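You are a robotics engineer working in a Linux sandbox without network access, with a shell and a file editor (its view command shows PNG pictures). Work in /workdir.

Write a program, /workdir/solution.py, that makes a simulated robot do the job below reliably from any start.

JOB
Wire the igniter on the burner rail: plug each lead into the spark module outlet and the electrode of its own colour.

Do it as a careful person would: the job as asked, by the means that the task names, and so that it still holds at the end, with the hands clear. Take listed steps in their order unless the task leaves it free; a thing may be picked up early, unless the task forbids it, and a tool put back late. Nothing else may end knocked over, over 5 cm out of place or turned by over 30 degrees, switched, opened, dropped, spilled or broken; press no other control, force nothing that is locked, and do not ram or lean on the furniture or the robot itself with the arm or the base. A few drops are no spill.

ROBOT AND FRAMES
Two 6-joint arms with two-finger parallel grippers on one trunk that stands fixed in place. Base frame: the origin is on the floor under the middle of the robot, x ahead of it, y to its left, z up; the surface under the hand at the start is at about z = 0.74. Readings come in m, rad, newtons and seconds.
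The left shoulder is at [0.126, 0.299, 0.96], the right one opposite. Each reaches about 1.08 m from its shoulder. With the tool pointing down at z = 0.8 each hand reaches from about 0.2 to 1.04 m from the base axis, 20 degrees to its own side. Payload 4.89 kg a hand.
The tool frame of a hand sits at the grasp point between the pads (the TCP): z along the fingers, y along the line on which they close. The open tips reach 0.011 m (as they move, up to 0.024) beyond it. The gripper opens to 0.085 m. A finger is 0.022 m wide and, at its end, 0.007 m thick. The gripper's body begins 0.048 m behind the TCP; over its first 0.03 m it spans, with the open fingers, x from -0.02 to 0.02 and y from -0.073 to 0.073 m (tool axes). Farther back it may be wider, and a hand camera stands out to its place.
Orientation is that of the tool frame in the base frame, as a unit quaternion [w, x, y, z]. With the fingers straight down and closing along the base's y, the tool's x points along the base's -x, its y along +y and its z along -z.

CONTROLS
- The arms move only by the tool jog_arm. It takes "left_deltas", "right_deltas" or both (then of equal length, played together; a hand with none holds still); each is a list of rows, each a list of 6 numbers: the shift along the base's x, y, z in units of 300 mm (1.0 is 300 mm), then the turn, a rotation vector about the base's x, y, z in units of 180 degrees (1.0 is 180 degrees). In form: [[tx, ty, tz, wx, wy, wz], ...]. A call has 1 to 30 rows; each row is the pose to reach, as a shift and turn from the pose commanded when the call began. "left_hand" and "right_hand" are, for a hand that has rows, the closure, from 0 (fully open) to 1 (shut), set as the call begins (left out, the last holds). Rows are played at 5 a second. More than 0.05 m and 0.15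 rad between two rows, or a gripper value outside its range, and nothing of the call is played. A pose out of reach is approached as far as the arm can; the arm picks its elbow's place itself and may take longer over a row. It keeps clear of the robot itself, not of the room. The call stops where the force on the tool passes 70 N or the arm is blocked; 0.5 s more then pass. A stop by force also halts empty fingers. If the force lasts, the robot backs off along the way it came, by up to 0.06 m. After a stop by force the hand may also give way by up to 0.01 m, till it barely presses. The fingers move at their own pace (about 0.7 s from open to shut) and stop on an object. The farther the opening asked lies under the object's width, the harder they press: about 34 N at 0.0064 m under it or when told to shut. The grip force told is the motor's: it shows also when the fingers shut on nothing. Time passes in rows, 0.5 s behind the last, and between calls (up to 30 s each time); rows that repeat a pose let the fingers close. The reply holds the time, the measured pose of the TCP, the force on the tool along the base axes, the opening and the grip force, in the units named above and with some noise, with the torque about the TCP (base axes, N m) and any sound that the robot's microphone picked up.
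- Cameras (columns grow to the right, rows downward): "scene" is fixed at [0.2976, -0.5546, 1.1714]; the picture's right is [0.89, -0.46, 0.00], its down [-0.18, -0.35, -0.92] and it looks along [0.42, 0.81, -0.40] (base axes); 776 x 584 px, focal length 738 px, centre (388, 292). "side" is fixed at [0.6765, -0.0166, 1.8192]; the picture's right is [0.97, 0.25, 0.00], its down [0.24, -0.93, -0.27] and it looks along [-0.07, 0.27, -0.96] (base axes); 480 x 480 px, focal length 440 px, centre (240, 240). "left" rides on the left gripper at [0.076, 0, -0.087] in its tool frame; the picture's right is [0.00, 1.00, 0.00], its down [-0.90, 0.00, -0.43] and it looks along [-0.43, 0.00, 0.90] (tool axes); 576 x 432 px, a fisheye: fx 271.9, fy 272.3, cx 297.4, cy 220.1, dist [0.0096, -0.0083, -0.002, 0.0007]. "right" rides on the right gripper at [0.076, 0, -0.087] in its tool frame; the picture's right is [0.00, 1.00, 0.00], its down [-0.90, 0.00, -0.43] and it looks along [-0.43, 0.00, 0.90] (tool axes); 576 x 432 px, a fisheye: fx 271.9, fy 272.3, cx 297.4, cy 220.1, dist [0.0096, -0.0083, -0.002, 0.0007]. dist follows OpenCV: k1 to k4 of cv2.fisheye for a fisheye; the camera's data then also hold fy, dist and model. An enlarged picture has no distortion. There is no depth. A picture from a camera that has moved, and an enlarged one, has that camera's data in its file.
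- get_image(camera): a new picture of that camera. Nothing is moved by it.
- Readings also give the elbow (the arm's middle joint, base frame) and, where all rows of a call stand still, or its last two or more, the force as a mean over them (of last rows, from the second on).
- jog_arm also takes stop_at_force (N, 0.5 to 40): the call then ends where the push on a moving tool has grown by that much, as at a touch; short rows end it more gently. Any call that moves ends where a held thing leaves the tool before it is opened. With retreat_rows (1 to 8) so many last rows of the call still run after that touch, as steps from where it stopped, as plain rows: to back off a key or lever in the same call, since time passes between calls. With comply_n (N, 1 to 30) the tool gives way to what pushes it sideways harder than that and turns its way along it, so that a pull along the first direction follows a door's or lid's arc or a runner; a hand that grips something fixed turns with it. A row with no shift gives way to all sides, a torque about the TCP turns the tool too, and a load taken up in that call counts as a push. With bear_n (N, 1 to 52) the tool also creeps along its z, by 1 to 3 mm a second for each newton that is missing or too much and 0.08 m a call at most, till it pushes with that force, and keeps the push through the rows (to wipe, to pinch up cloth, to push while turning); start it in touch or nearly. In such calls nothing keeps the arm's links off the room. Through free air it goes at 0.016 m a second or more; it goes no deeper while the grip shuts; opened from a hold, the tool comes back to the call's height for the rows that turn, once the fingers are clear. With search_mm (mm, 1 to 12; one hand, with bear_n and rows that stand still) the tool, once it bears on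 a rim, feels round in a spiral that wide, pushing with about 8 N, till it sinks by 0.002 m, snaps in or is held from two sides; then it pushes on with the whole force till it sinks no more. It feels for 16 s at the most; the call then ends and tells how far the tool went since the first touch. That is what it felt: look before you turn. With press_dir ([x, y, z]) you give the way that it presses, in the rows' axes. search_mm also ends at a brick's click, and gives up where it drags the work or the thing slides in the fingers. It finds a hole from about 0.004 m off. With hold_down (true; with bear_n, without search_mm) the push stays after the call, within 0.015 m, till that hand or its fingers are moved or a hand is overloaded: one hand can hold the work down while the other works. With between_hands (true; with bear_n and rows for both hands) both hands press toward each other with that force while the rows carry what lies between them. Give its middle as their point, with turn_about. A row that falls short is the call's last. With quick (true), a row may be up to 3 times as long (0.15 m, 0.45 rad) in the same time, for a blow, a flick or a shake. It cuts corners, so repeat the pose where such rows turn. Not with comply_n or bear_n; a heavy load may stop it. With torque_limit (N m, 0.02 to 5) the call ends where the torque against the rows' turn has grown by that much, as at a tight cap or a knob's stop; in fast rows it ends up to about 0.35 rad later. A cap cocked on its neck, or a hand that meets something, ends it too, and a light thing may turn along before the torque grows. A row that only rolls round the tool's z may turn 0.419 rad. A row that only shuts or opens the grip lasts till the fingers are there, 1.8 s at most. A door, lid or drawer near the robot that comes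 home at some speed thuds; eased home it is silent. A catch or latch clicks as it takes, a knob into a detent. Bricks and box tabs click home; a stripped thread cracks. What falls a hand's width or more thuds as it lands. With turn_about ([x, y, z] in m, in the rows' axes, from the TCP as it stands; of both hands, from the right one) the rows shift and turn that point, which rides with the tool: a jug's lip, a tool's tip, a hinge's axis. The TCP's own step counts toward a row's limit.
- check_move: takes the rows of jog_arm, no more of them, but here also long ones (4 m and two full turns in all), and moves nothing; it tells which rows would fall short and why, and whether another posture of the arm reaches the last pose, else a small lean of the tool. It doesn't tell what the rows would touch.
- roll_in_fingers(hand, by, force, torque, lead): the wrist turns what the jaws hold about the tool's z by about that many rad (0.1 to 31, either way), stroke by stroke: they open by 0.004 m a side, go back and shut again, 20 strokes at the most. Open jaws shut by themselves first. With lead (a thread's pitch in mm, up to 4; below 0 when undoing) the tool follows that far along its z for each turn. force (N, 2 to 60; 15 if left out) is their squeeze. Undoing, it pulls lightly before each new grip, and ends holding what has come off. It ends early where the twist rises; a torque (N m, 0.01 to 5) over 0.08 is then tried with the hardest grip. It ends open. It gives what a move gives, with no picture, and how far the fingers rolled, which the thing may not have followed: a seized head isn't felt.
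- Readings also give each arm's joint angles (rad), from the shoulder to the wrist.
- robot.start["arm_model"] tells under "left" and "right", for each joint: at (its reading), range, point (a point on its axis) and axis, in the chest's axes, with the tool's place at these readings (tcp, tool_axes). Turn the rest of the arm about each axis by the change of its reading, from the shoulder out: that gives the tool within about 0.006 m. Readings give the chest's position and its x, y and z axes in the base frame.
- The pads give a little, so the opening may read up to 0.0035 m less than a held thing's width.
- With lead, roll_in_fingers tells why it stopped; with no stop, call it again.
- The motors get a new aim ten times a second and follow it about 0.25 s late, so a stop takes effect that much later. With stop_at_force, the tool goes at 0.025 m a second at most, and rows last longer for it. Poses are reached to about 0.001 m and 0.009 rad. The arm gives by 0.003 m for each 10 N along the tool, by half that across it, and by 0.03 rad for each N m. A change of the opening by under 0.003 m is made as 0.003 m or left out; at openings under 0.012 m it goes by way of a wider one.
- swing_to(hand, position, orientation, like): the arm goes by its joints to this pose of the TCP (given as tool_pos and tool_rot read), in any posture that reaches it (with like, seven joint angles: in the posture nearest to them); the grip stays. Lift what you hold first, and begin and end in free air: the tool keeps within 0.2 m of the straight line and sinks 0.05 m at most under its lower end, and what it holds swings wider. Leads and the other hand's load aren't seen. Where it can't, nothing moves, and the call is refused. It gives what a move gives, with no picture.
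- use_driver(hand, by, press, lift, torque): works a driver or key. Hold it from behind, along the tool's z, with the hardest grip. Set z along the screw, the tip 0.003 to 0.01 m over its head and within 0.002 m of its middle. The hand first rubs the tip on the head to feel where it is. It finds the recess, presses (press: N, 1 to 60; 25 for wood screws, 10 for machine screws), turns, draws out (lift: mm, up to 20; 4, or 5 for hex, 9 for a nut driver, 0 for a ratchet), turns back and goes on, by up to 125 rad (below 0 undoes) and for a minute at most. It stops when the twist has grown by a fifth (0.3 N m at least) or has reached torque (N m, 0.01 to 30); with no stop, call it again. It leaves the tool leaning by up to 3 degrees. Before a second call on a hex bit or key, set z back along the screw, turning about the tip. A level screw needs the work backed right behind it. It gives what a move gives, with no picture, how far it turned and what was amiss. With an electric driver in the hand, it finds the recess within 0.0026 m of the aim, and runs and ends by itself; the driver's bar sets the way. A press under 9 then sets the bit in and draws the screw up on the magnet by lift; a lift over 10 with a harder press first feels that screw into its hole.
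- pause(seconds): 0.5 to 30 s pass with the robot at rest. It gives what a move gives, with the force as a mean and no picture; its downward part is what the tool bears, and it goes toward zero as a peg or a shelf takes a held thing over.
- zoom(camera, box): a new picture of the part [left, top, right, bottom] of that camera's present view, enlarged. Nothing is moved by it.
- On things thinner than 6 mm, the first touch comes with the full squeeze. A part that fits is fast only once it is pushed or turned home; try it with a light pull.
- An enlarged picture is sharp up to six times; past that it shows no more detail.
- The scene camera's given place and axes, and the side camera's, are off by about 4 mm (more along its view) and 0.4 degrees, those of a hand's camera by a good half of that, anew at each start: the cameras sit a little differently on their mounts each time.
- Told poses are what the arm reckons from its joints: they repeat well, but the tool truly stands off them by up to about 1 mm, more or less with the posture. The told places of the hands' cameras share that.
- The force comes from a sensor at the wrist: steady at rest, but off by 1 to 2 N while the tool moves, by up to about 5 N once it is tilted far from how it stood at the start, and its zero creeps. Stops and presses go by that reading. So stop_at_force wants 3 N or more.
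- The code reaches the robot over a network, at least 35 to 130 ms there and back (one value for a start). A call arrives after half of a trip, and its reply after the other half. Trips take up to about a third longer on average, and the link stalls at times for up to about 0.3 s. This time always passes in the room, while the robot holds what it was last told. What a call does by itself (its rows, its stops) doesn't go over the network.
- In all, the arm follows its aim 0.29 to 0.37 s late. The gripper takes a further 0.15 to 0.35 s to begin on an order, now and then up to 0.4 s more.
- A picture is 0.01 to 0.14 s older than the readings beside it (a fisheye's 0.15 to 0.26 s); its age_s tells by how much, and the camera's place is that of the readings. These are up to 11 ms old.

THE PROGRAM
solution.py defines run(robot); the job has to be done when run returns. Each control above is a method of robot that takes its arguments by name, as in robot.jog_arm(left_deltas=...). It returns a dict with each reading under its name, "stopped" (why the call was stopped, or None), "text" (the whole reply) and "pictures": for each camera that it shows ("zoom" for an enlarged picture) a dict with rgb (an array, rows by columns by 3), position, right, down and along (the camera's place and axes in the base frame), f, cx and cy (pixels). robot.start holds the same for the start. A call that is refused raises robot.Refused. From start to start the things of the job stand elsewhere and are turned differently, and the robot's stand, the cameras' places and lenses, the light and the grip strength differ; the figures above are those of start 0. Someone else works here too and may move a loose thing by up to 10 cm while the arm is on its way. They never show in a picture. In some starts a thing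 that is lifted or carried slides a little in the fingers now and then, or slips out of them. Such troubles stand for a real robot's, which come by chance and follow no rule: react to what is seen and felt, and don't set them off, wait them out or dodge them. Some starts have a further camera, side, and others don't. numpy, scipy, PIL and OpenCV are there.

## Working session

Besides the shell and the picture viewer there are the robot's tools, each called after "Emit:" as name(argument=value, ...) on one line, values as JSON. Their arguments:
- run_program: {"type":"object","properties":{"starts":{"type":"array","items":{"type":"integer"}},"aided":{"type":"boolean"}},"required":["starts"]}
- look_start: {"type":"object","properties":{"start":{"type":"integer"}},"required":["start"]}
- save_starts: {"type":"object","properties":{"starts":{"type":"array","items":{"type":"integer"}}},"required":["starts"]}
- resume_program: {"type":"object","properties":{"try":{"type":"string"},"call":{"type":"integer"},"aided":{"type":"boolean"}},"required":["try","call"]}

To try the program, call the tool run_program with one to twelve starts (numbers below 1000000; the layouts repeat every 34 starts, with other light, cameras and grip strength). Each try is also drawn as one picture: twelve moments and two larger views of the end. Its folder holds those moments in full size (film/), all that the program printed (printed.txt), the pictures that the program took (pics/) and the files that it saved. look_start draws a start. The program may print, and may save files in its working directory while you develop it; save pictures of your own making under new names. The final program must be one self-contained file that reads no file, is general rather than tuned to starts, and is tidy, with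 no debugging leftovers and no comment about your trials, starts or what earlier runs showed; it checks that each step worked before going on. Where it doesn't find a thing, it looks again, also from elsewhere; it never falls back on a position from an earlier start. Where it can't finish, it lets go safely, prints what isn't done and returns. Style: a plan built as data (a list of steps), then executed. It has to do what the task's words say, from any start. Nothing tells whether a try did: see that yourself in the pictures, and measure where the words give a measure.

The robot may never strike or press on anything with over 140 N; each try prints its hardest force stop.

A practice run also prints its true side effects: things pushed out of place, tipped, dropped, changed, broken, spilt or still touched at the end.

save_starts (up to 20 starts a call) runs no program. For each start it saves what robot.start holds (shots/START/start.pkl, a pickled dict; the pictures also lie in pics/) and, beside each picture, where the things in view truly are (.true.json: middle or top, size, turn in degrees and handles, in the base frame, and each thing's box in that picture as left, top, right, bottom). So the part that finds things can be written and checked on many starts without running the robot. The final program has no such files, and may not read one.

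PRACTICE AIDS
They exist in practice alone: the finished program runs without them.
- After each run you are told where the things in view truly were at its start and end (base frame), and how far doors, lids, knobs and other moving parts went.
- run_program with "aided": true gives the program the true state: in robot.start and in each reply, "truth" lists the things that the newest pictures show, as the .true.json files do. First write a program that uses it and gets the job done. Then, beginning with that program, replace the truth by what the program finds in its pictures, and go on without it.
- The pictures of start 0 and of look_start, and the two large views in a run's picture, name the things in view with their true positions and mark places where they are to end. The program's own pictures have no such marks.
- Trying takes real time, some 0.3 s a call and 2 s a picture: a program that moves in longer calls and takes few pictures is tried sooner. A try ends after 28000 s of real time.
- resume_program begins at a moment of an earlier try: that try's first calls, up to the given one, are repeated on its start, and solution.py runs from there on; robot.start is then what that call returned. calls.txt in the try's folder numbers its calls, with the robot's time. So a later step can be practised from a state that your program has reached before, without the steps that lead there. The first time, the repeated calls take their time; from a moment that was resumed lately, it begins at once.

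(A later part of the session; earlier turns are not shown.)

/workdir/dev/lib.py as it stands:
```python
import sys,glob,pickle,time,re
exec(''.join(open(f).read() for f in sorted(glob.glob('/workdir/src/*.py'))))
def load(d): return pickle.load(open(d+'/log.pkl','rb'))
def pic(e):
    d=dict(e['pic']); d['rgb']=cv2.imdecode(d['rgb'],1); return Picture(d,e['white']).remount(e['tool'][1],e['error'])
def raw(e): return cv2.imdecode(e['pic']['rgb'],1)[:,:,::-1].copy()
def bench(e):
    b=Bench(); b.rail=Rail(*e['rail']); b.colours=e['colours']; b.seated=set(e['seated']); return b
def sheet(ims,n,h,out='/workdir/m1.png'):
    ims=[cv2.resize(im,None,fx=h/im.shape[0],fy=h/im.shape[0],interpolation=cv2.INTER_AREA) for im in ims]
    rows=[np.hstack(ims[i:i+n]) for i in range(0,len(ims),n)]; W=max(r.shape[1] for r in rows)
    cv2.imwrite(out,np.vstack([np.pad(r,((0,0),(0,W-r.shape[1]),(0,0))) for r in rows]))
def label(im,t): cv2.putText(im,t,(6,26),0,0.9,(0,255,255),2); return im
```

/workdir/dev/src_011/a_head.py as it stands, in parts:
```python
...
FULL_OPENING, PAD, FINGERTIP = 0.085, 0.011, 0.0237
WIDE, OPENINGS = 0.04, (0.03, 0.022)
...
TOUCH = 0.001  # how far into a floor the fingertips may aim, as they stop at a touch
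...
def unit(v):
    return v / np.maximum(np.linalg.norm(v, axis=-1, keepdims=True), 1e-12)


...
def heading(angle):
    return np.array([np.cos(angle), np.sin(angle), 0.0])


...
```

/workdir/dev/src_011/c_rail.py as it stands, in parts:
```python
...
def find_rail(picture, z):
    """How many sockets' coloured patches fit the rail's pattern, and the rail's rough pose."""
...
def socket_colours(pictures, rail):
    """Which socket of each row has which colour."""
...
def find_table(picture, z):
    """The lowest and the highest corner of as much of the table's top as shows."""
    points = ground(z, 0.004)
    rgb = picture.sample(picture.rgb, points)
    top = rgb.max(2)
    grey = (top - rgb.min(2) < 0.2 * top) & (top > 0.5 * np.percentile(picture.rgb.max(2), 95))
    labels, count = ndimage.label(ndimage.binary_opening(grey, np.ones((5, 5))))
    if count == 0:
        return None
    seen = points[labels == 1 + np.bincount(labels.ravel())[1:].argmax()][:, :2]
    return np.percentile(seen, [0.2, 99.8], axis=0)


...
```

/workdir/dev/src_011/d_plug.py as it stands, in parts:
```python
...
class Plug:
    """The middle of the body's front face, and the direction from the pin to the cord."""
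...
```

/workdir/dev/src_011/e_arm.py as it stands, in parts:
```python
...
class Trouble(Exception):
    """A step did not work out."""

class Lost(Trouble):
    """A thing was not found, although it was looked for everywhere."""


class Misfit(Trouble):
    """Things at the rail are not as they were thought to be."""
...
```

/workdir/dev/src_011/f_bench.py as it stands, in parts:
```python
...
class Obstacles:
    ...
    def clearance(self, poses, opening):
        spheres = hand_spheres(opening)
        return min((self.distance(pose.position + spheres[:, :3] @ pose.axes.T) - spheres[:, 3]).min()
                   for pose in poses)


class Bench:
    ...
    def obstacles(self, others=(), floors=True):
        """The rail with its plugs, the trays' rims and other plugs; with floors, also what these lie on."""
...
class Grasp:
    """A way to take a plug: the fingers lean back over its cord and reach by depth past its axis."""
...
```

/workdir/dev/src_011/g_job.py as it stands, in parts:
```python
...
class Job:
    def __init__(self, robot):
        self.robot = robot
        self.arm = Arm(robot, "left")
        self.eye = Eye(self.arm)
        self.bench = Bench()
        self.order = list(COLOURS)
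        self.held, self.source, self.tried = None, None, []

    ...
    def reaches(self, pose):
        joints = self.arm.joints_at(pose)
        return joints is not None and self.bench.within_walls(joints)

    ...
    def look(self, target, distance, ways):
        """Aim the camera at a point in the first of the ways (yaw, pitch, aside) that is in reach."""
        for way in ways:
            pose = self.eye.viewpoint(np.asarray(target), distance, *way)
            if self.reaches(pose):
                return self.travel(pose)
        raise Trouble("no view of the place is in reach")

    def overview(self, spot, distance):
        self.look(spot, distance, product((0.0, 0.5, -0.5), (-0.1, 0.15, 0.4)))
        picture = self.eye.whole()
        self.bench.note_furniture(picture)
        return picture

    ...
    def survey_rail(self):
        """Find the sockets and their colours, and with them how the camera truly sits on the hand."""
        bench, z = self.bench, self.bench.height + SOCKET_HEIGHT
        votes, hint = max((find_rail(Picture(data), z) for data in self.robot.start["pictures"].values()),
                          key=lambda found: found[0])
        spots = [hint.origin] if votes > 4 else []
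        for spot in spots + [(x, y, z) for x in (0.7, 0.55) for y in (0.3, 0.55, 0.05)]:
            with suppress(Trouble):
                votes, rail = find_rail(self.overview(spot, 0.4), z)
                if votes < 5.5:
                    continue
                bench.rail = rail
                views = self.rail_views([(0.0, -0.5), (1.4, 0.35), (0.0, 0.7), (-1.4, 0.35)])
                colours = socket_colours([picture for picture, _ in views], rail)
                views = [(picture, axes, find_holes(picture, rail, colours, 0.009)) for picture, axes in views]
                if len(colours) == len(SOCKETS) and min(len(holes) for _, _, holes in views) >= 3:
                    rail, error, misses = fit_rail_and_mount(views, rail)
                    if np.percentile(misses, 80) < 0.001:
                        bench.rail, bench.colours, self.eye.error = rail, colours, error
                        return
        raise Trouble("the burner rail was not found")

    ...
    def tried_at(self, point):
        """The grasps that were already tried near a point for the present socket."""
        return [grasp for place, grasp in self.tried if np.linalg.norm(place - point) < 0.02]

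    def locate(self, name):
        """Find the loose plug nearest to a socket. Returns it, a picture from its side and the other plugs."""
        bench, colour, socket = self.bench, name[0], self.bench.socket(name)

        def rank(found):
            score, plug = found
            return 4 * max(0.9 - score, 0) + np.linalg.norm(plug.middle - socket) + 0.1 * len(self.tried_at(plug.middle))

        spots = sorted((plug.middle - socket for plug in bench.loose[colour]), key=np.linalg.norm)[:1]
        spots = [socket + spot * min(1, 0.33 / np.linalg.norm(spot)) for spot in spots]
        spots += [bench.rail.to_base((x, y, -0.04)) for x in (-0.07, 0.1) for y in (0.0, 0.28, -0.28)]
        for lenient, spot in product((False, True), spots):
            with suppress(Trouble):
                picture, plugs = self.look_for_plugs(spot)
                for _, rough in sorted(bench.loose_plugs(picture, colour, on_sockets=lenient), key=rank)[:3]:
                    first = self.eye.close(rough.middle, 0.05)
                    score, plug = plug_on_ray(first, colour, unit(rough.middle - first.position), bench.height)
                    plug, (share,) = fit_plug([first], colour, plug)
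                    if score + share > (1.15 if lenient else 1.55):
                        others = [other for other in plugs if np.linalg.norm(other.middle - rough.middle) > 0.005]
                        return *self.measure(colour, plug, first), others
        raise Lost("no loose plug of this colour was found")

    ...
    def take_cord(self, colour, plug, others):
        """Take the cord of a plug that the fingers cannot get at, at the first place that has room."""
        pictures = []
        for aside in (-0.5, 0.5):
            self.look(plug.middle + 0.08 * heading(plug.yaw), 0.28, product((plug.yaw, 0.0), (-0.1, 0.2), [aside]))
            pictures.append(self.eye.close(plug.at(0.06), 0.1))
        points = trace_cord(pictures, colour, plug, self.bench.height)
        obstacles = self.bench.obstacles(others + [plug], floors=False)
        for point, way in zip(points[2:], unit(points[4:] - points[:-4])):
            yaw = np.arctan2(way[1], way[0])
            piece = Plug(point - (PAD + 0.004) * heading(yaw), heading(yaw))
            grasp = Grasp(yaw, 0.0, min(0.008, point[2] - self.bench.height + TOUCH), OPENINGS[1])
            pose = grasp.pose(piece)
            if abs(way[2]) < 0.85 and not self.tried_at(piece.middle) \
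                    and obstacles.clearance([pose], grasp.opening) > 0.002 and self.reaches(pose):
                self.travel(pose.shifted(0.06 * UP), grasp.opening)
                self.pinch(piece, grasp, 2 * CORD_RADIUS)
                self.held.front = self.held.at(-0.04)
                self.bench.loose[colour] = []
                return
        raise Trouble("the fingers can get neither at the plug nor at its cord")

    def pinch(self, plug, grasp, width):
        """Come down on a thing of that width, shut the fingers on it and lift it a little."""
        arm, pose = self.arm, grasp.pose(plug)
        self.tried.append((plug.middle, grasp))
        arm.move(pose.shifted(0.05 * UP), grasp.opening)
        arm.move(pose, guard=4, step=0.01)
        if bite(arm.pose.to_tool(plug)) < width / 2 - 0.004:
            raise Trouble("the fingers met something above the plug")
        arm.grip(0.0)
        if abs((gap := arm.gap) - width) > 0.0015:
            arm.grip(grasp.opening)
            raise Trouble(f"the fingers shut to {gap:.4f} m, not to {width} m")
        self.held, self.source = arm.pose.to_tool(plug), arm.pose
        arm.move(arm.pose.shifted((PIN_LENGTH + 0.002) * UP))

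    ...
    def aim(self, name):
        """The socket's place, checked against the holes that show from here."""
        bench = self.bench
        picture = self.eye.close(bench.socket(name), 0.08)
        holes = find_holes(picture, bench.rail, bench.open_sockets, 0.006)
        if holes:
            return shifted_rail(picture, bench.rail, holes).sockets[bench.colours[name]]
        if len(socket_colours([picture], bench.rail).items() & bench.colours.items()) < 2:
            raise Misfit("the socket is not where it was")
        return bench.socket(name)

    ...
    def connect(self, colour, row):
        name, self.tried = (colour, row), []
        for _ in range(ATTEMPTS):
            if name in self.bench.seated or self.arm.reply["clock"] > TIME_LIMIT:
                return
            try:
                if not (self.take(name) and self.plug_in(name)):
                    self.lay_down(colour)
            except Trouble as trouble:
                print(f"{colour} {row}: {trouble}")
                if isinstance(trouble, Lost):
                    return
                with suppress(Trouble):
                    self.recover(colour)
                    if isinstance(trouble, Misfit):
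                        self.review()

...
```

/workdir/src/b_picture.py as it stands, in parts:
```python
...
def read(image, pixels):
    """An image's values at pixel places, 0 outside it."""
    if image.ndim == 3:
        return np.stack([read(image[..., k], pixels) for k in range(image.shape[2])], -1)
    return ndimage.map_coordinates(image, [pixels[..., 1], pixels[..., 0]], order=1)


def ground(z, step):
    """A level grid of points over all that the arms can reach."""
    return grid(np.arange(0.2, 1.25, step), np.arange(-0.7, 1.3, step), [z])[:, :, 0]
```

```bash
cd /workdir && cat dev/sum.sh; sh dev/sum.sh 011_start52 378 500 | cut -c1-200 | head -70
```

```text
#!/bin/sh
# usage: sum.sh run t0 t1
awk -v a=${2:-0} -v b=${3:-9999} '$1>=a && $1<=b' runs/$1/dbg.txt | grep -E "> (connect|lay_down|recover|review|take_cord)|TROUBLE|DEV|choose_grasp|resting_pose|STOP|heard|hold bite|fit_plug \[\[pic[0-9]+, pic[0-9]+\]|${4:-XXXX}" | sed -E 's/fit_plug \[\[(pic[0-9]+).* -> /fit \1 /; s/choose_grasp .* -> //; s/: it sank and bears again.*//; s/\(left hand\)//' | cut -c1-190
 402.5    hold bite 5.0 -> 3.8 lean 35 -> 34 along -1.5
 402.5 > lay_down [green] call 195
 402.5    resting_pose [green] -> Pose([0.8456, 0.2162, 0.7717] -99 -34) 
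 427.9     jog#202 [0.8458, 0.2165, 0.7654] F [-0.8, -0.3, 1.7] gap 0.0128 28.8 {'stop_at_force': 4} STOP row 9 : force
 446.5    fit pic51 [Plug(c=[0.8531, 0.2325, 0.746] yaw=-132 rise=-1.8), [1.0, 1.0]] ERR [1.1, 1.5, -1.0] rise_true -2
 446.5    Grasp(yaw=-132 lean=45 d=0.0070 o=0.030) 
 451.1    fit pic52 [Plug(c=[0.8536, 0.232, 0.7449] yaw=-132 rise=-2.0), [1.0, 0.9655]] ERR [1.6, 1.0, -2.1] rise_true -2
 451.1    Grasp(yaw=-132 lean=50 d=0.0060 o=0.030) 
 479.3    hold bite 6.0 -> 4.4 lean 50 -> 49 along 1.7
 492.5     jog#230 [0.6034, 0.4356, 0.8185] F [-0.3, 0.4, 2.2] gap 0.0128 28.9 {'bear_n': 25} sank: [-0.0034, 0.0004, -0.0099] | STOP row 11 
 495.5     jog#231 [0.6032, 0.4355, 0.8148] F [-0.5, 0.0, 34.6] gap 0.0128 28.6 {'bear_n': 34} heard: snap
```

```bash
cd /workdir && python - <<'E'
def sub(p,a,b):
    s=open(p).read(); assert s.count(a)==1,(p,a,s.count(a)); open(p,'w').write(s.replace(a,b))
sub('src/c_rail.py','''    labels, count = ndimage.label(ndimage.binary_opening(grey, np.ones((5, 5))))
    if count == 0:
        return None
    seen = points[labels == 1 + np.bincount(labels.ravel())[1:].argmax()][:, :2]
    return np.percentile(seen, [0.2, 99.8], axis=0)
''','''    labels, _ = ndimage.label(ndimage.binary_opening(grey, np.ones((5, 5))))
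    seen = points[(labels > 0) & (np.bincount(labels.ravel())[labels] * step ** 2 > 0.05)][:, :2]
    return np.percentile(seen, [0.2, 99.8], axis=0) if len(seen) else None
''')
sub('src/c_rail.py','''    points = ground(z, 0.004)
    rgb =''','''    step = 0.004
    points = ground(z, step)
    rgb =''')
sub('src/g_job.py','''    def overview(self, spot, distance):
        self.look(spot, distance, product((0.0, 0.5, -0.5), (-0.1, 0.15, 0.4)))
''','''    def overview(self, spot, distance, pitch=-0.1):
        self.look(spot, distance, product((0.0, 0.5, -0.5), pitch + np.array([0.0, 0.25, 0.5])))
''')
sub('src/g_job.py','''        spots = [hint.origin] if votes > 4 else []
        for spot in spots + [(x, y, z) for x in (0.7, 0.55) for y in (0.3, 0.55, 0.05)]:
            with suppress(Trouble):
                votes, rail = find_rail(self.overview(spot, 0.4), z)
''','''        spots = [hint.origin] * bool(votes > 4) + [(x, y, z) for x in (0.7, 0.55) for y in (0.3, 0.55, 0.05)]
        for spot, pitch in product(spots, (-0.1, 0.35, -0.55)):
            with suppress(Trouble):
                votes, rail = find_rail(self.overview(spot, 0.4, pitch), z)
''')
sub('src/g_job.py','''        for point, way in zip(points[2:], unit(points[4:] - points[:-4])):
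            yaw = np.arctan2(way[1], way[0])
            piece = Plug(point - (PAD + 0.004) * heading(yaw), heading(yaw))
            grasp = Grasp(yaw, 0.0, min(0.008, point[2] - self.bench.height + TOUCH), OPENINGS[1])
            pose = grasp.pose(piece)
            if abs(way[2]) < 0.85 and not self.tried_at(piece.middle) \\
                    and obstacles.clearance([pose], grasp.opening) > 0.002 and self.reaches(pose):
''','''        pieces = list(zip(points[2:], unit(points[4:] - points[:-4])))
        for (depth, room), (point, way) in product(CORD_GRASPS, pieces):
            yaw = np.arctan2(way[1], way[0])
            piece = Plug(point - (PAD + 0.004) * heading(yaw), heading(yaw))
            grasp = Grasp(yaw, 0.0, min(depth, point[2] - self.bench.height + TOUCH), OPENINGS[1])
            pose = grasp.pose(piece)
            if abs(way[2]) < 0.85 and not self.tried_at(piece.middle) \\
                    and obstacles.clearance([pose], grasp.opening) > room and self.reaches(pose):
''')
sub('src/a_head.py','''LEANS =''','''CORD_GRASPS = ((0.008, 0.002), (0.005, 0.001), (0.003, 0.0))  # depth and room, from the surest on
LEANS =''')
sub('src/g_job.py','''        if abs((gap := arm.gap) - width) > 0.0015:
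''','''        if not width - 0.0025 < (gap := arm.gap) < width + 0.0015:
''')
E
python - <<'E'
exec(open('/workdir/dev/lib.py').read())
np.set_printoptions(precision=3,suppress=True,linewidth=200)
for d in sorted(glob.glob('/workdir/runs/01[01]_*')):
    L=load(d); W=[e for e in L if e['pic'].get('model')=='fisheye']
    T=np.array([find_table(pic(e),0.74).ravel() for e in W]); print(d[-12:],T[0],'min',T.min(0),'max',T.max(0))
E
cat dev/t_cord.py; sh dev/sum.sh 011_start36 244 275 'trace_cord|take_cord' | cut -c1-200
```

```text
s/010_start0 [ 0.48  -0.312  1.02   0.884] min [ 0.352 -0.324  1.02   0.76 ] max [ 0.52  -0.201  1.02   0.884]
/010_start11 [ 0.504 -0.2    1.016  0.988] min [ 0.415 -0.22   1.016  0.776] max [ 0.512 -0.148  1.02   0.988]
s/010_start2 [ 0.437 -0.204  1.024  0.992] min [ 0.364 -0.268  1.02   0.768] max [ 0.536 -0.144  1.028  0.992]
/010_start27 [ 0.456 -0.196  1.024  0.992] min [ 0.424 -0.256  1.02   0.748] max [ 0.516 -0.156  1.024  0.992]
/011_start36 [ 0.432 -0.204  1.016  0.976] min [ 0.396 -0.224  1.016  0.78 ] max [ 0.512 -0.16   1.02   0.984]
/011_start39 [ 0.504 -0.212  1.02   0.984] min [ 0.38  -0.232  1.02   0.824] max [ 0.512 -0.164  1.024  0.988]
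/011_start41 [ 0.508 -0.256  1.028  0.928] min [ 0.424 -0.268  1.02   0.752] max [ 0.508 -0.188  1.028  0.936]
/011_start45 [ 0.433 -0.212  1.024  0.98 ] min [ 0.376 -0.264  1.02   0.776] max [ 0.512 -0.164  1.024  0.984]
/011_start48 [ 0.492 -0.208  1.024  0.992] min [ 0.372 -0.22   1.02   0.772] max [ 0.512 -0.108  1.024  0.992]
/011_start52 [ 0.444 -0.204  1.021  0.984] min [ 0.396 -0.216  1.02   0.86 ] max [ 0.652 -0.17   1.024  0.988]
/011_start57 [ 0.479 -0.244  1.024  0.932] min [ 0.479 -0.244  1.024  0.932] max [ 0.479 -0.244  1.024  0.932]
/011_start65 [ 0.506 -0.308  1.024  0.888] min [ 0.384 -0.316  1.02   0.714] max [ 0.512 -0.276  1.024  0.888]
exec(open('/workdir/dev/lib.py').read())
L=load('/workdir/runs/011_start36')
b=bench(L[33]); b.trays=[Tray(np.array([0.7911,0.7243,0.7403]),np.radians(22),np.array(TRAY_SIZE))]
c='yellow'; P=[pic(L[31]),pic(L[32])]
s,pl=plug_on_ray(P[1],c,unit(np.array([0.716,0.591,0.753])-P[1].position),b.height); pl,_=fit_plug(P,c,pl)
P=[pic(L[33]),pic(L[34])]
pts=trace_cord(P,c,pl,b.height); ob=b.obstacles([pl],floors=False)
for point,way in zip(pts[2:],unit(pts[4:]-pts[:-4])):
    yaw=np.arctan2(way[1],way[0]); piece=Plug(point-(PAD+0.004)*heading(yaw),heading(yaw))
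    print(point.round(4),way.round(2),[round(1000*ob.clearance([Grasp(yaw,0,d,0.022).pose(piece)],0.022),1) for d in (0.008,0.005,0.003)])
print(len(pts),pts[-1])
ims=[]
for k,p in zip((33,34),P):
    im=raw(L[k])
    for q in p.project(pts): cv2.circle(im,tuple(q.round().astype(int)),2,(255,0,255),-1)
    ims.append(im)
ims+=[(np.dstack([p.strength(c)]*3)*400).clip(0,255).astype(np.uint8) for p in P]
sheet(ims,4,380)
 244.6 > connect [yellow, electrode] call 114
 256.4    fit pic31 [Plug(c=[0.7145, 0.591, 0.752] yaw=-88 rise=13.2), [0.8077, 0.9638]] ERR [-1.5, -0.0, -1.0] rise_true 14
 256.4    None 
 256.4 > take_cord [yellow, Plug(c=[0.7145, 0.591, 0.752] yaw=-88 rise=13.2), []] call 120
 261.5    trace_cord [[pic33, pic34], yellow] -> arr(med 0.7160 max 0.7817) 
 261.5   ! take_cord TROUBLE the fingers can get neither at the plug nor at its cord
 261.5   ! take TROUBLE the fingers can get neither at the plug nor at its cord
 261.5 > recover [yellow] call 124
 269.6    fit pic36 [Plug(c=[0.7151, 0.5911, 0.753] yaw=-88 rise=13.6), [0.9912, 1.0]] ERR [-0.9, 0.1, 0.0] rise_true 14
 269.6    None 
 269.6 > take_cord [yellow, Plug(c=[0.7151, 0.5911, 0.753] yaw=-88 rise=13.6), []] call 129
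 274.9    trace_cord [[pic38, pic39], yellow] -> arr(med 0.7164 max 0.7818) 
 274.9   ! take_cord TROUBLE the fingers can get neither at the plug nor at its cord
 274.9   ! take TROUBLE the fingers can get neither at the plug nor at its cord
 274.9 > recover [yellow] call 133
```

```bash
cd /workdir && python dev/t_cord.py
```

```text
[0.7159 0.555  0.7606] [-0.   -0.98  0.21] [np.float64(-1.7), np.float64(1.3), np.float64(3.3)]
[0.7155 0.5492 0.7617] [-0.03 -0.98  0.21] [np.float64(-0.6), np.float64(2.4), np.float64(4.4)]
[0.7152 0.5433 0.7627] [-0.05 -0.98  0.19] [np.float64(0.5), np.float64(2.3), np.float64(4.0)]
[0.715  0.5374 0.764 ] [-0.04 -0.98  0.21] [np.float64(-0.3), np.float64(2.7), np.float64(4.7)]
[0.7148 0.5315 0.7653] [-0.01 -0.98  0.2 ] [np.float64(0.8), np.float64(3.1), np.float64(4.8)]
[0.7146 0.5257 0.7666] [ 0.03 -0.98  0.2 ] [np.float64(-0.8), np.float64(0.2), np.float64(0.2)]
[0.715  0.5198 0.7676] [ 0.06 -0.98  0.18] [np.float64(-5.1), np.float64(-5.1), np.float64(-5.1)]
[0.7157 0.5139 0.7687] [ 0.09 -0.98  0.16] [np.float64(-10.4), np.float64(-10.4), np.float64(-10.4)]
[0.7163 0.508  0.7695] [ 0.1  -0.98  0.15] [np.float64(-16.2), np.float64(-16.2), np.float64(-16.2)]
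[0.7169 0.5021 0.7704] [ 0.06 -0.99  0.14] [np.float64(-18.1), np.float64(-18.1), np.float64(-18.1)]
[0.7174 0.4962 0.7712] [ 0.06 -0.99  0.14] [np.float64(-18.7), np.float64(-18.7), np.float64(-18.7)]
[0.7173 0.4902 0.7721] [ 0.08 -0.98  0.17] [np.float64(-18.7), np.float64(-18.7), np.float64(-18.7)]
[0.7178 0.4843 0.773 ] [ 0.09 -0.98  0.2 ] [np.float64(-19.5), np.float64(-19.5), np.float64(-18.1)]
[0.7187 0.4786 0.7744] [ 0.16 -0.96  0.23] [np.float64(-19.7), np.float64(-18.7), np.float64(-16.7)]
[0.7197 0.4728 0.7758] [ 0.21 -0.94  0.28] [np.float64(-19.5), np.float64(-17.3), np.float64(-15.3)]
[0.7211 0.4673 0.7777] [ 0.27 -0.91  0.32] [np.float64(-18.5), np.float64(-15.5), np.float64(-13.5)]
20 [0.72508822 0.45688459 0.78204048]
```

View /workdir/m1.png

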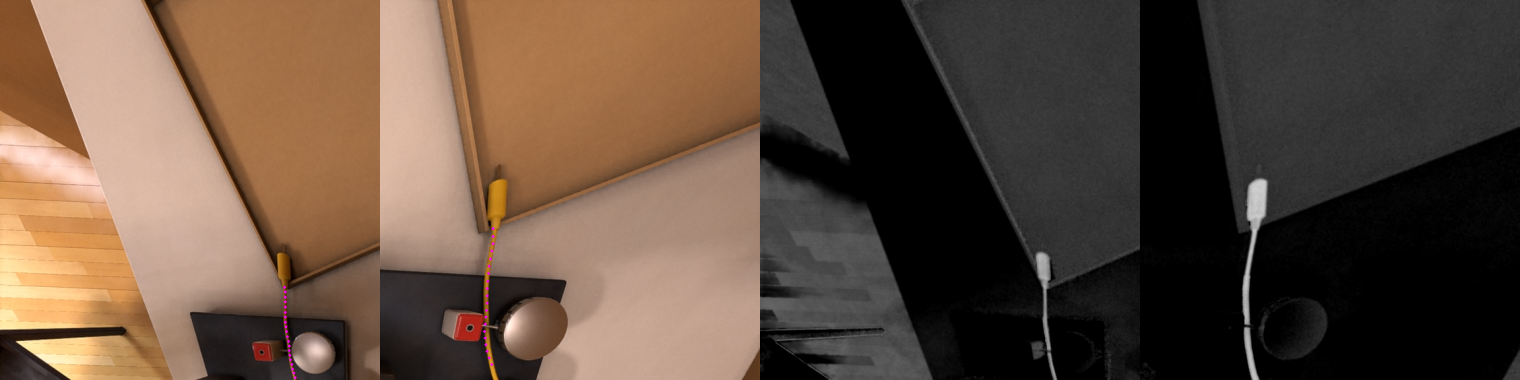

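```bash
cd /workdir && python - <<'E'
def sub(p,a,b):
    s=open(p).read(); assert s.count(a)==1,(p,a,s.count(a)); open(p,'w').write(s.replace(a,b))
sub('src/e_arm.py','''class Lost(Trouble):
    """A thing was not found, although it was looked for everywhere."""
''','''class Stuck(Trouble):
    """It is no use to try the step again at once."""
''')
g='src/g_job.py'
sub(g,'raise Lost(','raise Stuck(')
sub(g,'isinstance(trouble, Lost)','isinstance(trouble, Stuck)')
sub(g,'raise Trouble("the fingers can get neither','raise Stuck("the fingers can get neither')
sub(g,'''        if len(socket_colours([picture], bench.rail).items() & bench.colours.items()) < 2:
            raise Misfit("the socket is not where it was")
''','''        if name not in self.doubted and len(socket_colours([picture], bench.rail).items() & bench.colours.items()) < 2:
            self.doubted.add(name)
            raise Misfit("the socket does not show where it was")
''')
sub(g,'''self.held, self.source, self.tried = None, None, []''','''self.held, self.source, self.tried, self.doubted = None, None, [], set()''')
E
./build.sh
```

```text
1342 solution.py
```

Emit:
run_program(starts=[36,57,102,120,122,140,129,136], aided=true)

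```text
start 36: the program ran to its end; ended at 535 s after 254 calls; force stops 0; side effects: none; picture: runs/015_start36/film.png
truly, at the start (base frame, m): yellow igniter lead middle [0.8, 0.795, 0.746]; yellow plug middle [0.692, 0.777, 0.75], turned -68.0 degrees; yellow plug middle [0.71, 0.732, 0.75], turned -68.0 degrees; blue igniter lead middle [0.843, 0.687, 0.746]; blue plug middle [0.736, 0.669, 0.75], turned -68.0 degrees; blue plug middle [0.754, 0.625, 0.75], turned -68.0 degrees; red igniter lead middle [0.771, 0.104, 0.746]; red plug middle [0.663, 0.115, 0.75], turned -84.0 degrees; red plug middle [0.668, 0.068, 0.75], turned -84.0 degrees; green igniter lead middle [0.784, -0.012, 0.746]; green plug middle [0.676, 0.0, 0.75], turned -84.0 degrees; green plug middle [0.681, -0.048, 0.75], turned -84.0 degrees; second lead tray middle [0.745, 0.042, 0.747], turned -84.0 degrees; burner rail middle [0.687, 0.377, 0.766], turned -91.0 degrees
truly, at the end (base frame, m): yellow igniter lead middle [0.715, 0.342, 0.836]; yellow plug middle [0.694, 0.415, 0.803], turned -108.0 degrees; yellow plug middle [0.621, 0.327, 0.803], turned -94.0 degrees; blue igniter lead middle [0.698, 0.336, 0.814]; blue plug middle [0.692, 0.264, 0.803], turned -65.0 degrees; blue plug middle [0.621, 0.361, 0.803], turned -94.0 degrees; red igniter lead middle [0.706, 0.417, 0.843]; red plug middle [0.622, 0.395, 0.803], turned -98.0 degrees; red plug middle [0.696, 0.491, 0.803], turned -88.0 degrees; green igniter lead middle [0.711, 0.407, 0.864]; green plug middle [0.623, 0.429, 0.803], turned -82.0 degrees; green plug middle [0.693, 0.339, 0.803], turned -117.0 degrees; burner rail middle [0.687, 0.377, 0.766], turned -91.0 degrees
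All four leads are plugged in at both ends.

start 57: the program ran to its end; ended at 483 s after 238 calls; force stops 0; side effects: none; picture: runs/015_start57/film.png
truly, at the start (base frame, m): yellow igniter lead middle [0.736, 0.76, 0.746]; yellow plug middle [0.627, 0.757, 0.75], turned -76.0 degrees; yellow plug middle [0.639, 0.711, 0.75], turned -76.0 degrees; blue igniter lead middle [0.764, 0.648, 0.746]; blue plug middle [0.655, 0.645, 0.75], turned -76.0 degrees; blue plug middle [0.667, 0.598, 0.75], turned -76.0 degrees; red igniter lead middle [0.772, 0.053, 0.746]; red plug middle [0.663, 0.047, 0.75], turned -75.0 degrees; red plug middle [0.675, 0.001, 0.75], turned -75.0 degrees; green igniter lead middle [0.802, -0.059, 0.746]; green plug middle [0.693, -0.064, 0.75], turned -75.0 degrees; green plug middle [0.706, -0.111, 0.75], turned -75.0 degrees; second lead tray middle [0.756, -0.012, 0.747], turned -75.0 degrees; burner rail middle [0.73, 0.339, 0.766], turned -85.0 degrees
truly, at the end (base frame, m): yellow igniter lead middle [0.757, 0.306, 0.829]; yellow plug middle [0.734, 0.378, 0.803], turned -113.0 degrees; yellow plug middle [0.669, 0.283, 0.803], turned -91.0 degrees; blue igniter lead middle [0.748, 0.268, 0.811]; blue plug middle [0.746, 0.226, 0.803], turned -94.0 degrees; blue plug middle [0.667, 0.317, 0.803], turned -85.0 degrees; red igniter lead middle [0.737, 0.411, 0.814]; red plug middle [0.664, 0.351, 0.803], turned -81.0 degrees; red plug middle [0.728, 0.454, 0.803], turned -42.0 degrees; green igniter lead middle [0.752, 0.365, 0.866]; green plug middle [0.661, 0.385, 0.803], turned -90.0 degrees; green plug middle [0.74, 0.302, 0.803], turned -116.0 degrees; burner rail middle [0.73, 0.339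, 0.766], turned -85.0 degrees
All four leads are plugged in at both ends.

start 102: the program ran to its end; ended at 558 s after 260 calls; force stops 0; side effects: none; picture: runs/015_start102/film.png
truly, at the start (base frame, m): yellow igniter lead middle [0.817, 0.678, 0.746]; yellow plug middle [0.716, 0.719, 0.75], turned -100.0 degrees; yellow plug middle [0.708, 0.672, 0.75], turned -100.0 degrees; blue igniter lead middle [0.798, 0.564, 0.746]; blue plug middle [0.697, 0.605, 0.75], turned -100.0 degrees; blue plug middle [0.689, 0.558, 0.75], turned -100.0 degrees; red igniter lead middle [0.701, 0.002, 0.746]; red plug middle [0.594, 0.026, 0.75], turned -90.0 degrees; red plug middle [0.594, -0.022, 0.75], turned -90.0 degrees; green igniter lead middle [0.701, -0.114, 0.746]; green plug middle [0.594, -0.09, 0.75], turned -90.0 degrees; green plug middle [0.594, -0.138, 0.75], turned -90.0 degrees; second lead tray middle [0.668, -0.056, 0.747], turned -90.0 degrees; burner rail middle [0.726, 0.288, 0.766], turned -80.0 degrees; first lead tray middle [0.775, 0.626, 0.747], turned -100.0 degrees
truly, at the end (base frame, m): yellow igniter lead middle [0.755, 0.255, 0.823]; yellow plug middle [0.726, 0.327, 0.803], turned -136.0 degrees; yellow plug middle [0.671, 0.226, 0.803], turned -75.0 degrees; blue igniter lead middle [0.72, 0.179, 0.807]; blue plug middle [0.753, 0.177, 0.803], turned -123.0 degrees; blue plug middle [0.665, 0.26, 0.803], turned -86.0 degrees; red igniter lead middle [0.646, 0.343, 0.834]; red plug middle [0.658, 0.293, 0.803], turned -88.0 degrees; red plug middle [0.712, 0.402, 0.803], turned 94.0 degrees; green igniter lead middle [0.745, 0.324, 0.854]; green plug middle [0.652, 0.327, 0.803], turned -87.0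 degrees; green plug middle [0.739, 0.252, 0.803], turned -56.0 degrees; burner rail middle [0.726, 0.288, 0.766], turned -80.0 degrees
All four leads are plugged in at both ends.

start 120: the program ran to its end; ended at 472 s after 234 calls; force stops 0; side effects: none; picture: runs/015_start120/film.png
truly, at the start (base frame, m): yellow igniter lead middle [0.733, 0.758, 0.746]; yellow plug middle [0.631, 0.798, 0.75], turned -98.0 degrees; yellow plug middle [0.624, 0.75, 0.75], turned -98.0 degrees; blue igniter lead middle [0.716, 0.644, 0.746]; blue plug middle [0.615, 0.683, 0.75], turned -98.0 degrees; blue plug middle [0.608, 0.635, 0.75], turned -98.0 degrees; red igniter lead middle [0.755, 0.087, 0.746]; red plug middle [0.65, 0.117, 0.75], turned -93.0 degrees; red plug middle [0.648, 0.069, 0.75], turned -93.0 degrees; green igniter lead middle [0.748, -0.029, 0.746]; green plug middle [0.643, 0.001, 0.75], turned -93.0 degrees; green plug middle [0.641, -0.047, 0.75], turned -93.0 degrees; second lead tray middle [0.719, 0.03, 0.747], turned -93.0 degrees; burner rail middle [0.69, 0.384, 0.766], turned -91.0 degrees
truly, at the end (base frame, m): yellow igniter lead middle [0.717, 0.349, 0.825]; yellow plug middle [0.698, 0.422, 0.803], turned -129.0 degrees; yellow plug middle [0.625, 0.333, 0.803], turned -95.0 degrees; blue igniter lead middle [0.695, 0.316, 0.809]; blue plug middle [0.696, 0.269, 0.803], turned -145.0 degrees; blue plug middle [0.625, 0.367, 0.803], turned -84.0 degrees; red igniter lead middle [0.708, 0.425, 0.838]; red plug middle [0.626, 0.401, 0.803], turned -89.0 degrees; red plug middle [0.698, 0.497, 0.803], turned -55.0 degrees; green igniter lead middle [0.715, 0.414, 0.862]; green plug middle [0.626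, 0.435, 0.803], turned -87.0 degrees; green plug middle [0.697, 0.345, 0.803], turned -83.0 degrees; burner rail middle [0.69, 0.384, 0.766], turned -91.0 degrees
All four leads are plugged in at both ends.

start 122: the program ran to its end; ended at 550 s after 274 calls; force stops 0; side effects: none; picture: runs/015_start122/film.png
truly, at the start (base frame, m): yellow igniter lead middle [0.704, 0.754, 0.746]; yellow plug middle [0.595, 0.761, 0.75], turned -81.0 degrees; yellow plug middle [0.603, 0.713, 0.75], turned -81.0 degrees; blue igniter lead middle [0.722, 0.64, 0.746]; blue plug middle [0.614, 0.646, 0.75], turned -81.0 degrees; blue plug middle [0.621, 0.599, 0.75], turned -81.0 degrees; red igniter lead middle [0.761, 0.095, 0.746]; red plug middle [0.659, 0.135, 0.75], turned -99.0 degrees; red plug middle [0.652, 0.087, 0.75], turned -99.0 degrees; green igniter lead middle [0.743, -0.02, 0.746]; green plug middle [0.641, 0.02, 0.75], turned -99.0 degrees; green plug middle [0.634, -0.027, 0.75], turned -99.0 degrees; second lead tray middle [0.72, 0.043, 0.747], turned -99.0 degrees; first lead tray middle [0.681, 0.692, 0.747], turned -81.0 degrees; burner rail middle [0.751, 0.374, 0.766], turned -89.0 degrees
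truly, at the end (base frame, m): yellow igniter lead middle [0.781, 0.338, 0.834]; yellow plug middle [0.758, 0.412, 0.803], turned -131.0 degrees; yellow plug middle [0.686, 0.322, 0.803], turned -81.0 degrees; blue igniter lead middle [0.759, 0.336, 0.812]; blue plug middle [0.76, 0.26, 0.803], turned -51.0 degrees; blue plug middle [0.686, 0.356, 0.803], turned -84.0 degrees; red igniter lead middle [0.767, 0.415, 0.844]; red plug middle [0.686, 0.39, 0.803], turned -85.0 degrees; red plug middle [0.757, 0.488, 0.803], turned -38.0 degrees; green igniter lead middle [0.774, 0.407, 0.862]; green plug middle [0.685, 0.424, 0.803], turned -80.0 degrees; green plug middle [0.758, 0.336, 0.803], turned -75.0 degrees; burner rail middle [0.751, 0.374, 0.766], turned -89.0 degrees
All four leads are plugged in at both ends.

start 140: the program ran to its end; ended at 567 s after 277 calls; force stops 0; side effects: none; picture: runs/015_start140/film.png
truly, at the start (base frame, m): yellow igniter lead middle [0.803, 0.785, 0.746]; yellow plug middle [0.704, 0.832, 0.75], turned -103.0 degrees; yellow plug middle [0.694, 0.786, 0.75], turned -103.0 degrees; blue igniter lead middle [0.776, 0.672, 0.746]; blue plug middle [0.678, 0.719, 0.75], turned -103.0 degrees; blue plug middle [0.667, 0.673, 0.75], turned -103.0 degrees; red igniter lead middle [0.766, 0.087, 0.746]; red plug middle [0.677, 0.151, 0.75], turned -113.0 degrees; red plug middle [0.659, 0.107, 0.75], turned -113.0 degrees; green igniter lead middle [0.72, -0.019, 0.746]; green plug middle [0.632, 0.045, 0.75], turned -113.0 degrees; green plug middle [0.613, 0.0, 0.75], turned -113.0 degrees; second lead tray middle [0.713, 0.047, 0.747], turned -113.0 degrees; burner rail middle [0.693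, 0.404, 0.766], turned -92.0 degrees
truly, at the end (base frame, m): yellow igniter lead middle [0.715, 0.37, 0.814]; yellow plug middle [0.701, 0.441, 0.803], turned -105.0 degrees; yellow plug middle [0.626, 0.355, 0.803], turned -100.0 degrees; blue igniter lead middle [0.699, 0.326, 0.809]; blue plug middle [0.696, 0.29, 0.803], turned -104.0 degrees; blue plug middle [0.627, 0.389, 0.803], turned -91.0 degrees; red igniter lead middle [0.708, 0.452, 0.828]; red plug middle [0.629, 0.423, 0.803], turned -87.0 degrees; red plug middle [0.704, 0.517, 0.803], turned -87.0 degrees; green igniter lead middle [0.699, 0.455, 0.836]; green plug middle [0.63, 0.457, 0.803], turned -99.0 degrees; green plug middle [0.699, 0.365, 0.803], turned 63.0 degrees; burner rail middle [0.693, 0.404, 0.766], turned -92.0 degrees
All four leads are plugged in at both ends.

start 129: the program ran to its end; ended at 547 s after 268 calls; force stops 0; side effects: none; picture: runs/015_start129/film.png
truly, at the start (base frame, m): yellow igniter lead middle [0.744, 0.795, 0.746]; yellow plug middle [0.638, 0.821, 0.75], turned -92.0 degrees; yellow plug middle [0.636, 0.774, 0.75], turned -92.0 degrees; blue igniter lead middle [0.74, 0.679, 0.746]; blue plug middle [0.635, 0.706, 0.75], turned -92.0 degrees; blue plug middle [0.633, 0.658, 0.75], turned -92.0 degrees; red igniter lead middle [0.821, 0.12, 0.746]; red plug middle [0.712, 0.107, 0.75], turned -71.0 degrees; red plug middle [0.728, 0.062, 0.75], turned -71.0 degrees; green igniter lead middle [0.859, 0.01, 0.746]; green plug middle [0.751, -0.003, 0.75], turned -71.0 degrees; green plug middle [0.767, -0.048, 0.75], turned -71.0 degrees; burner rail middle [0.707, 0.405, 0.766], turned -92.0 degrees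; first lead tray middle [0.709, 0.737, 0.747], turned -92.0 degrees
truly, at the end (base frame, m): yellow igniter lead middle [0.733, 0.376, 0.816]; yellow plug middle [0.715, 0.443, 0.803], turned -118.0 degrees; yellow plug middle [0.64, 0.356, 0.803], turned -102.0 degrees; blue igniter lead middle [0.71, 0.337, 0.809]; blue plug middle [0.711, 0.291, 0.803], turned -137.0 degrees; blue plug middle [0.641, 0.39, 0.803], turned -93.0 degrees; red igniter lead middle [0.726, 0.447, 0.828]; red plug middle [0.642, 0.424, 0.803], turned -93.0 degrees; red plug middle [0.717, 0.519, 0.803], turned -112.0 degrees; green igniter lead middle [0.719, 0.456, 0.841]; green plug middle [0.643, 0.458, 0.803], turned -95.0 degrees; green plug middle [0.713, 0.367, 0.803], turned -122.0 degrees; burner rail middle [0.707, 0.405, 0.766], turned -92.0 degrees
All four leads are plugged in at both ends.

start 136: the program ran to its end; ended at 526 s after 253 calls; force stops 0; side effects: none; picture: runs/015_start136/film.png
truly, at the start (base frame, m): yellow igniter lead middle [0.817, 0.678, 0.746]; yellow plug middle [0.716, 0.719, 0.75], turned -100.0 degrees; yellow plug middle [0.708, 0.672, 0.75], turned -100.0 degrees; blue igniter lead middle [0.798, 0.564, 0.746]; blue plug middle [0.697, 0.605, 0.75], turned -100.0 degrees; blue plug middle [0.689, 0.558, 0.75], turned -100.0 degrees; red igniter lead middle [0.701, 0.002, 0.746]; red plug middle [0.594, 0.026, 0.75], turned -90.0 degrees; red plug middle [0.594, -0.022, 0.75], turned -90.0 degrees; green igniter lead middle [0.701, -0.114, 0.746]; green plug middle [0.594, -0.09, 0.75], turned -90.0 degrees; green plug middle [0.594, -0.138, 0.75], turned -90.0 degrees; second lead tray middle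 [0.668, -0.056, 0.747], turned -90.0 degrees; burner rail middle [0.726, 0.288, 0.766], turned -80.0 degrees; first lead tray middle [0.775, 0.626, 0.747], turned -100.0 degrees
truly, at the end (base frame, m): yellow igniter lead middle [0.754, 0.255, 0.82]; yellow plug middle [0.726, 0.327, 0.803], turned -136.0 degrees; yellow plug middle [0.671, 0.226, 0.803], turned -86.0 degrees; blue igniter lead middle [0.721, 0.179, 0.806]; blue plug middle [0.753, 0.177, 0.803], turned -125.0 degrees; blue plug middle [0.665, 0.26, 0.803], turned -80.0 degrees; red igniter lead middle [0.676, 0.313, 0.826]; red plug middle [0.658, 0.293, 0.803], turned -79.0 degrees; red plug middle [0.712, 0.402, 0.803], turned -19.0 degrees; green igniter lead middle [0.746, 0.324, 0.854]; green plug middle [0.652, 0.327, 0.803], turned -82.0 degrees; green plug middle [0.739, 0.252, 0.803], turned -56.0 degrees; burner rail middle [0.726, 0.288, 0.766], turned -80.0 degrees
All four leads are plugged in at both ends.
```

```bash
cd /workdir && python dev/brief.py 015 | cut -c1-400
```

```text
015_start102 | bo@33 ok | be@82 ok | yo@136 ok | ye@194 ok | ro@242 ok | re@293 LAY311 nosnap ok | go@436 ok | ge@493 ok REV END  558.2 
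015_start120 | bo@33 ok | be@82 ok | yo@135 ok | ye@192 ok | ro@241 ok | re@293 ok | go@348 ok | ge@406 ok REV END  472.3 
015_start122 | bo@33 ok | be@84 LAY124 ok | yo@209 ok | ye@267 ok | ro@316 ok | re@367 ok | go@422 ok | ge@483 ok REV END  550.0 
015_start129 | bo@31 ok | be@81 ok | yo@134 ok | ye@191 ok | ro@241 ok | re@293 ok | go@349 ok | ge@407 LAY442 ok REV END  547.1 
015_start136 | bo@32 ok | be@82 ok | yo@138 ok | ye@198 ok | ro@246 ok | re@298 LAY318 ok | go@401 ok | ge@459 ok REV END  525.8 
015_start140 | bo@32 ok | be@84 ok | yo@137 ok | ye@192 ok | ro@241 ok | re@290 LAY309 ok | go@384 ok | ge@439 CORD448 LAY462 ok REV END  566.7 
015_start36 | bo@31 ok | be@80 CORD91 LAY105 ok | yo@186 ok | ye@245 ok | ro@299 ok | re@353 ok | go@408 ok | ge@467 ok REV END  534.9 
015_start57 | bo@33 ok | be@84 ok | yo@139 ok | ye@197 ok | ro@247 ok | re@300 ok | go@354 ok | ge@414 ok REV END  482.9 
```

View /workdir/runs/015_start57/film.png

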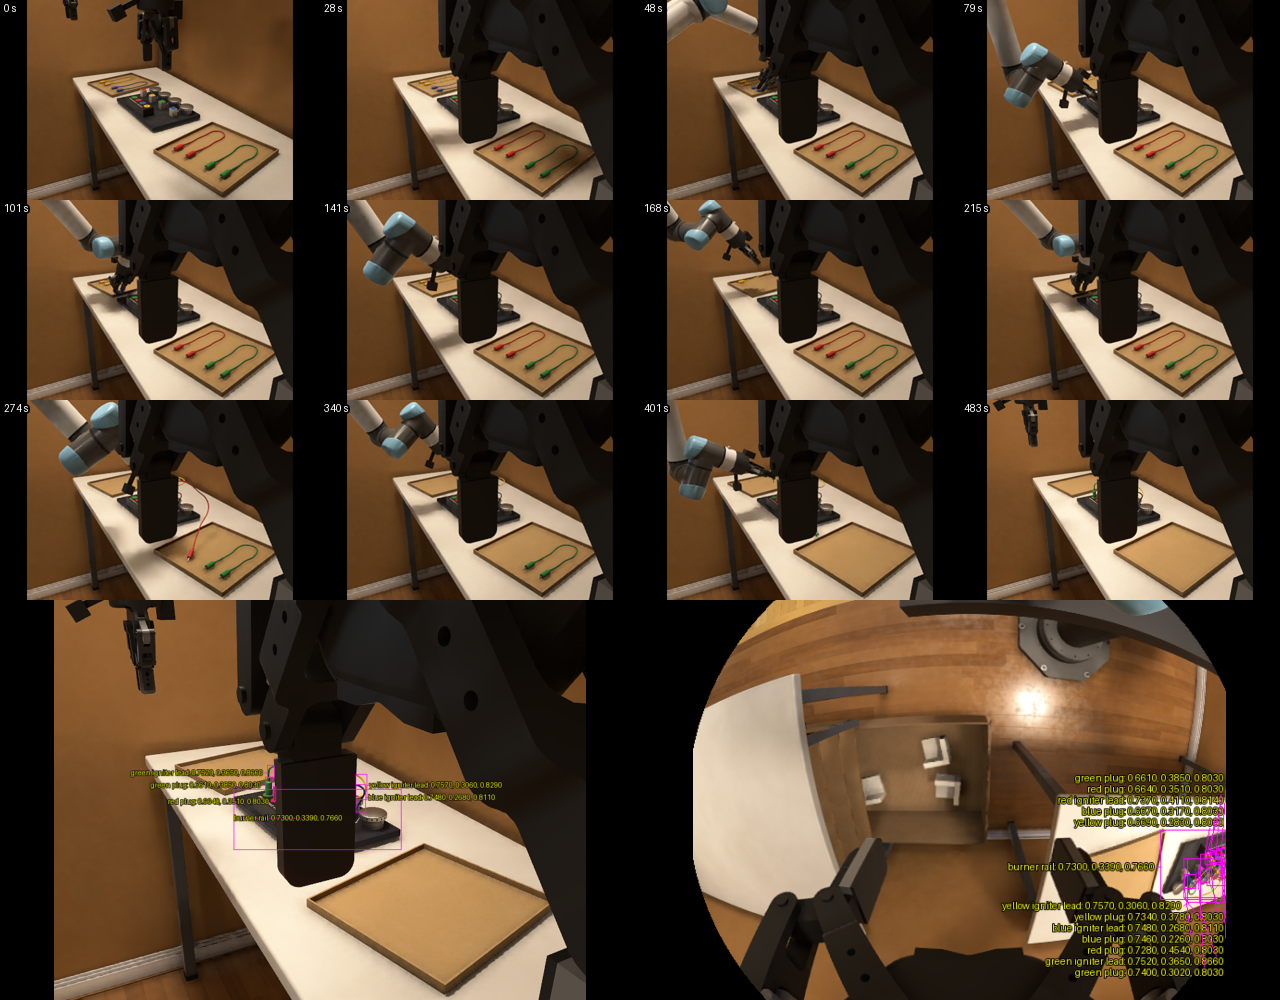

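```bash
cd /workdir && python - <<'E'
exec(open('/workdir/dev/lib.py').read())
import os
np.set_printoptions(precision=2,suppress=True,linewidth=200)
P=[];R=[];S=[];Lf=[]
for s in sorted(int(s) for s in os.listdir('shots')):
    st=pickle.load(open('shots/%d/start.pkl'%s,'rb')); d=st['pictures']['scene']
    P.append(np.r_[d['position'],d['along'],d['f']]); R.append(np.r_[st['right_tool_pos'],st['right_elbow']]); Lf.append(st['left_tool_pos'])
    if 'side' in st['pictures']: S.append(st['pictures']['side']['position'])
for A in (P,R,Lf,S): print(np.percentile(A,[0,25,50,75,100],axis=0))
P=np.array(P); print(P[:34,:6])
E
```

```text
[[ -0.26  -1.11   1.06  -0.39  -0.5   -0.91 517.1 ]
 [  0.32  -0.56   1.13  -0.16   0.56  -0.68 667.38]
 [  0.61  -0.52   1.24   0.06   0.81  -0.44 763.15]
 [  0.76  -0.28   1.52   0.39   0.9   -0.32 802.3 ]
 [  0.93   0.91   1.97   0.94   0.97  -0.19 802.3 ]]
[[ 0.38 -0.43  0.99 -0.04 -0.37  1.33]
 [ 0.47  0.    1.01  0.17 -0.35  1.35]
 [ 0.56  0.02  1.03  0.19 -0.33  1.36]
 [ 0.56  0.06  1.07  0.21 -0.32  1.36]
 [ 0.63  0.08  1.1   0.23 -0.3   1.38]]
[[0.28 0.41 0.99]
 [0.42 0.48 1.02]
 [0.46 0.54 1.05]
 [0.5  0.57 1.08]
 [0.61 0.76 1.1 ]]
[[ 0.28 -0.64  1.07]
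 [ 0.5   0.08  1.82]
 [ 0.58  0.39  1.84]
 [ 0.66  0.51  1.87]
 [ 0.87  0.72  2.19]]
[[ 0.3  -0.55  1.17  0.42  0.81 -0.4 ]
 [ 0.49 -0.46  1.4   0.16  0.79 -0.59]
 [ 0.93 -0.54  1.15 -0.37  0.86 -0.34]
 [ 0.67 -0.56  1.16 -0.03  0.94 -0.34]
 [ 0.48 -0.56  1.15  0.22  0.92 -0.33]
 [ 0.89 -0.5   1.15 -0.38  0.86 -0.35]
 [ 0.08  0.69  1.48  0.65 -0.34 -0.68]
 [ 0.7  -0.68  1.75 -0.08  0.73 -0.68]
 [ 0.42 -0.56  1.13  0.25  0.91 -0.33]
 [ 0.63 -0.33  1.62  0.06  0.62 -0.78]
 [ 0.52 -0.57  1.09  0.17  0.95 -0.26]
 [-0.12  0.75  1.41  0.76 -0.37 -0.53]
 [ 0.67 -0.39  1.52 -0.09  0.72 -0.69]
 [ 0.43 -0.54  1.25  0.27  0.85 -0.46]
 [-0.05  0.71  1.47  0.73 -0.27 -0.62]
 [ 0.74 -0.44  1.43 -0.16  0.76 -0.63]
 [ 0.78 -0.84  1.54 -0.16  0.82 -0.56]
 [ 0.68 -0.32  1.64 -0.09  0.56 -0.82]
 [ 0.82 -0.55  1.07 -0.3   0.92 -0.26]
 [ 0.75 -0.39  1.49 -0.19  0.71 -0.68]
 [ 0.68 -0.47  1.9  -0.03  0.61 -0.79]
 [ 0.86 -0.51  1.13 -0.35  0.88 -0.32]
 [ 0.8  -0.58  1.16 -0.25  0.9  -0.35]
 [ 0.38 -0.56  1.08  0.36  0.88 -0.29]
 [ 0.31 -0.55  1.23  0.4   0.81 -0.42]
 [ 0.68 -0.27  1.65 -0.08  0.6  -0.79]
 [-0.11  0.61  1.48  0.77 -0.18 -0.62]
 [ 0.64 -0.55  1.75  0.03  0.69 -0.72]
 [ 0.11  0.83  1.46  0.57 -0.4  -0.71]
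 [ 0.28 -0.59  1.08  0.43  0.86 -0.28]
 [ 0.32 -0.53  1.22  0.39  0.83 -0.41]
 [ 0.37 -0.61  1.11  0.34  0.88 -0.33]
 [ 0.38 -0.52  1.15  0.34  0.87 -0.36]
 [ 0.72 -0.41  1.49 -0.14  0.73 -0.67]]
```

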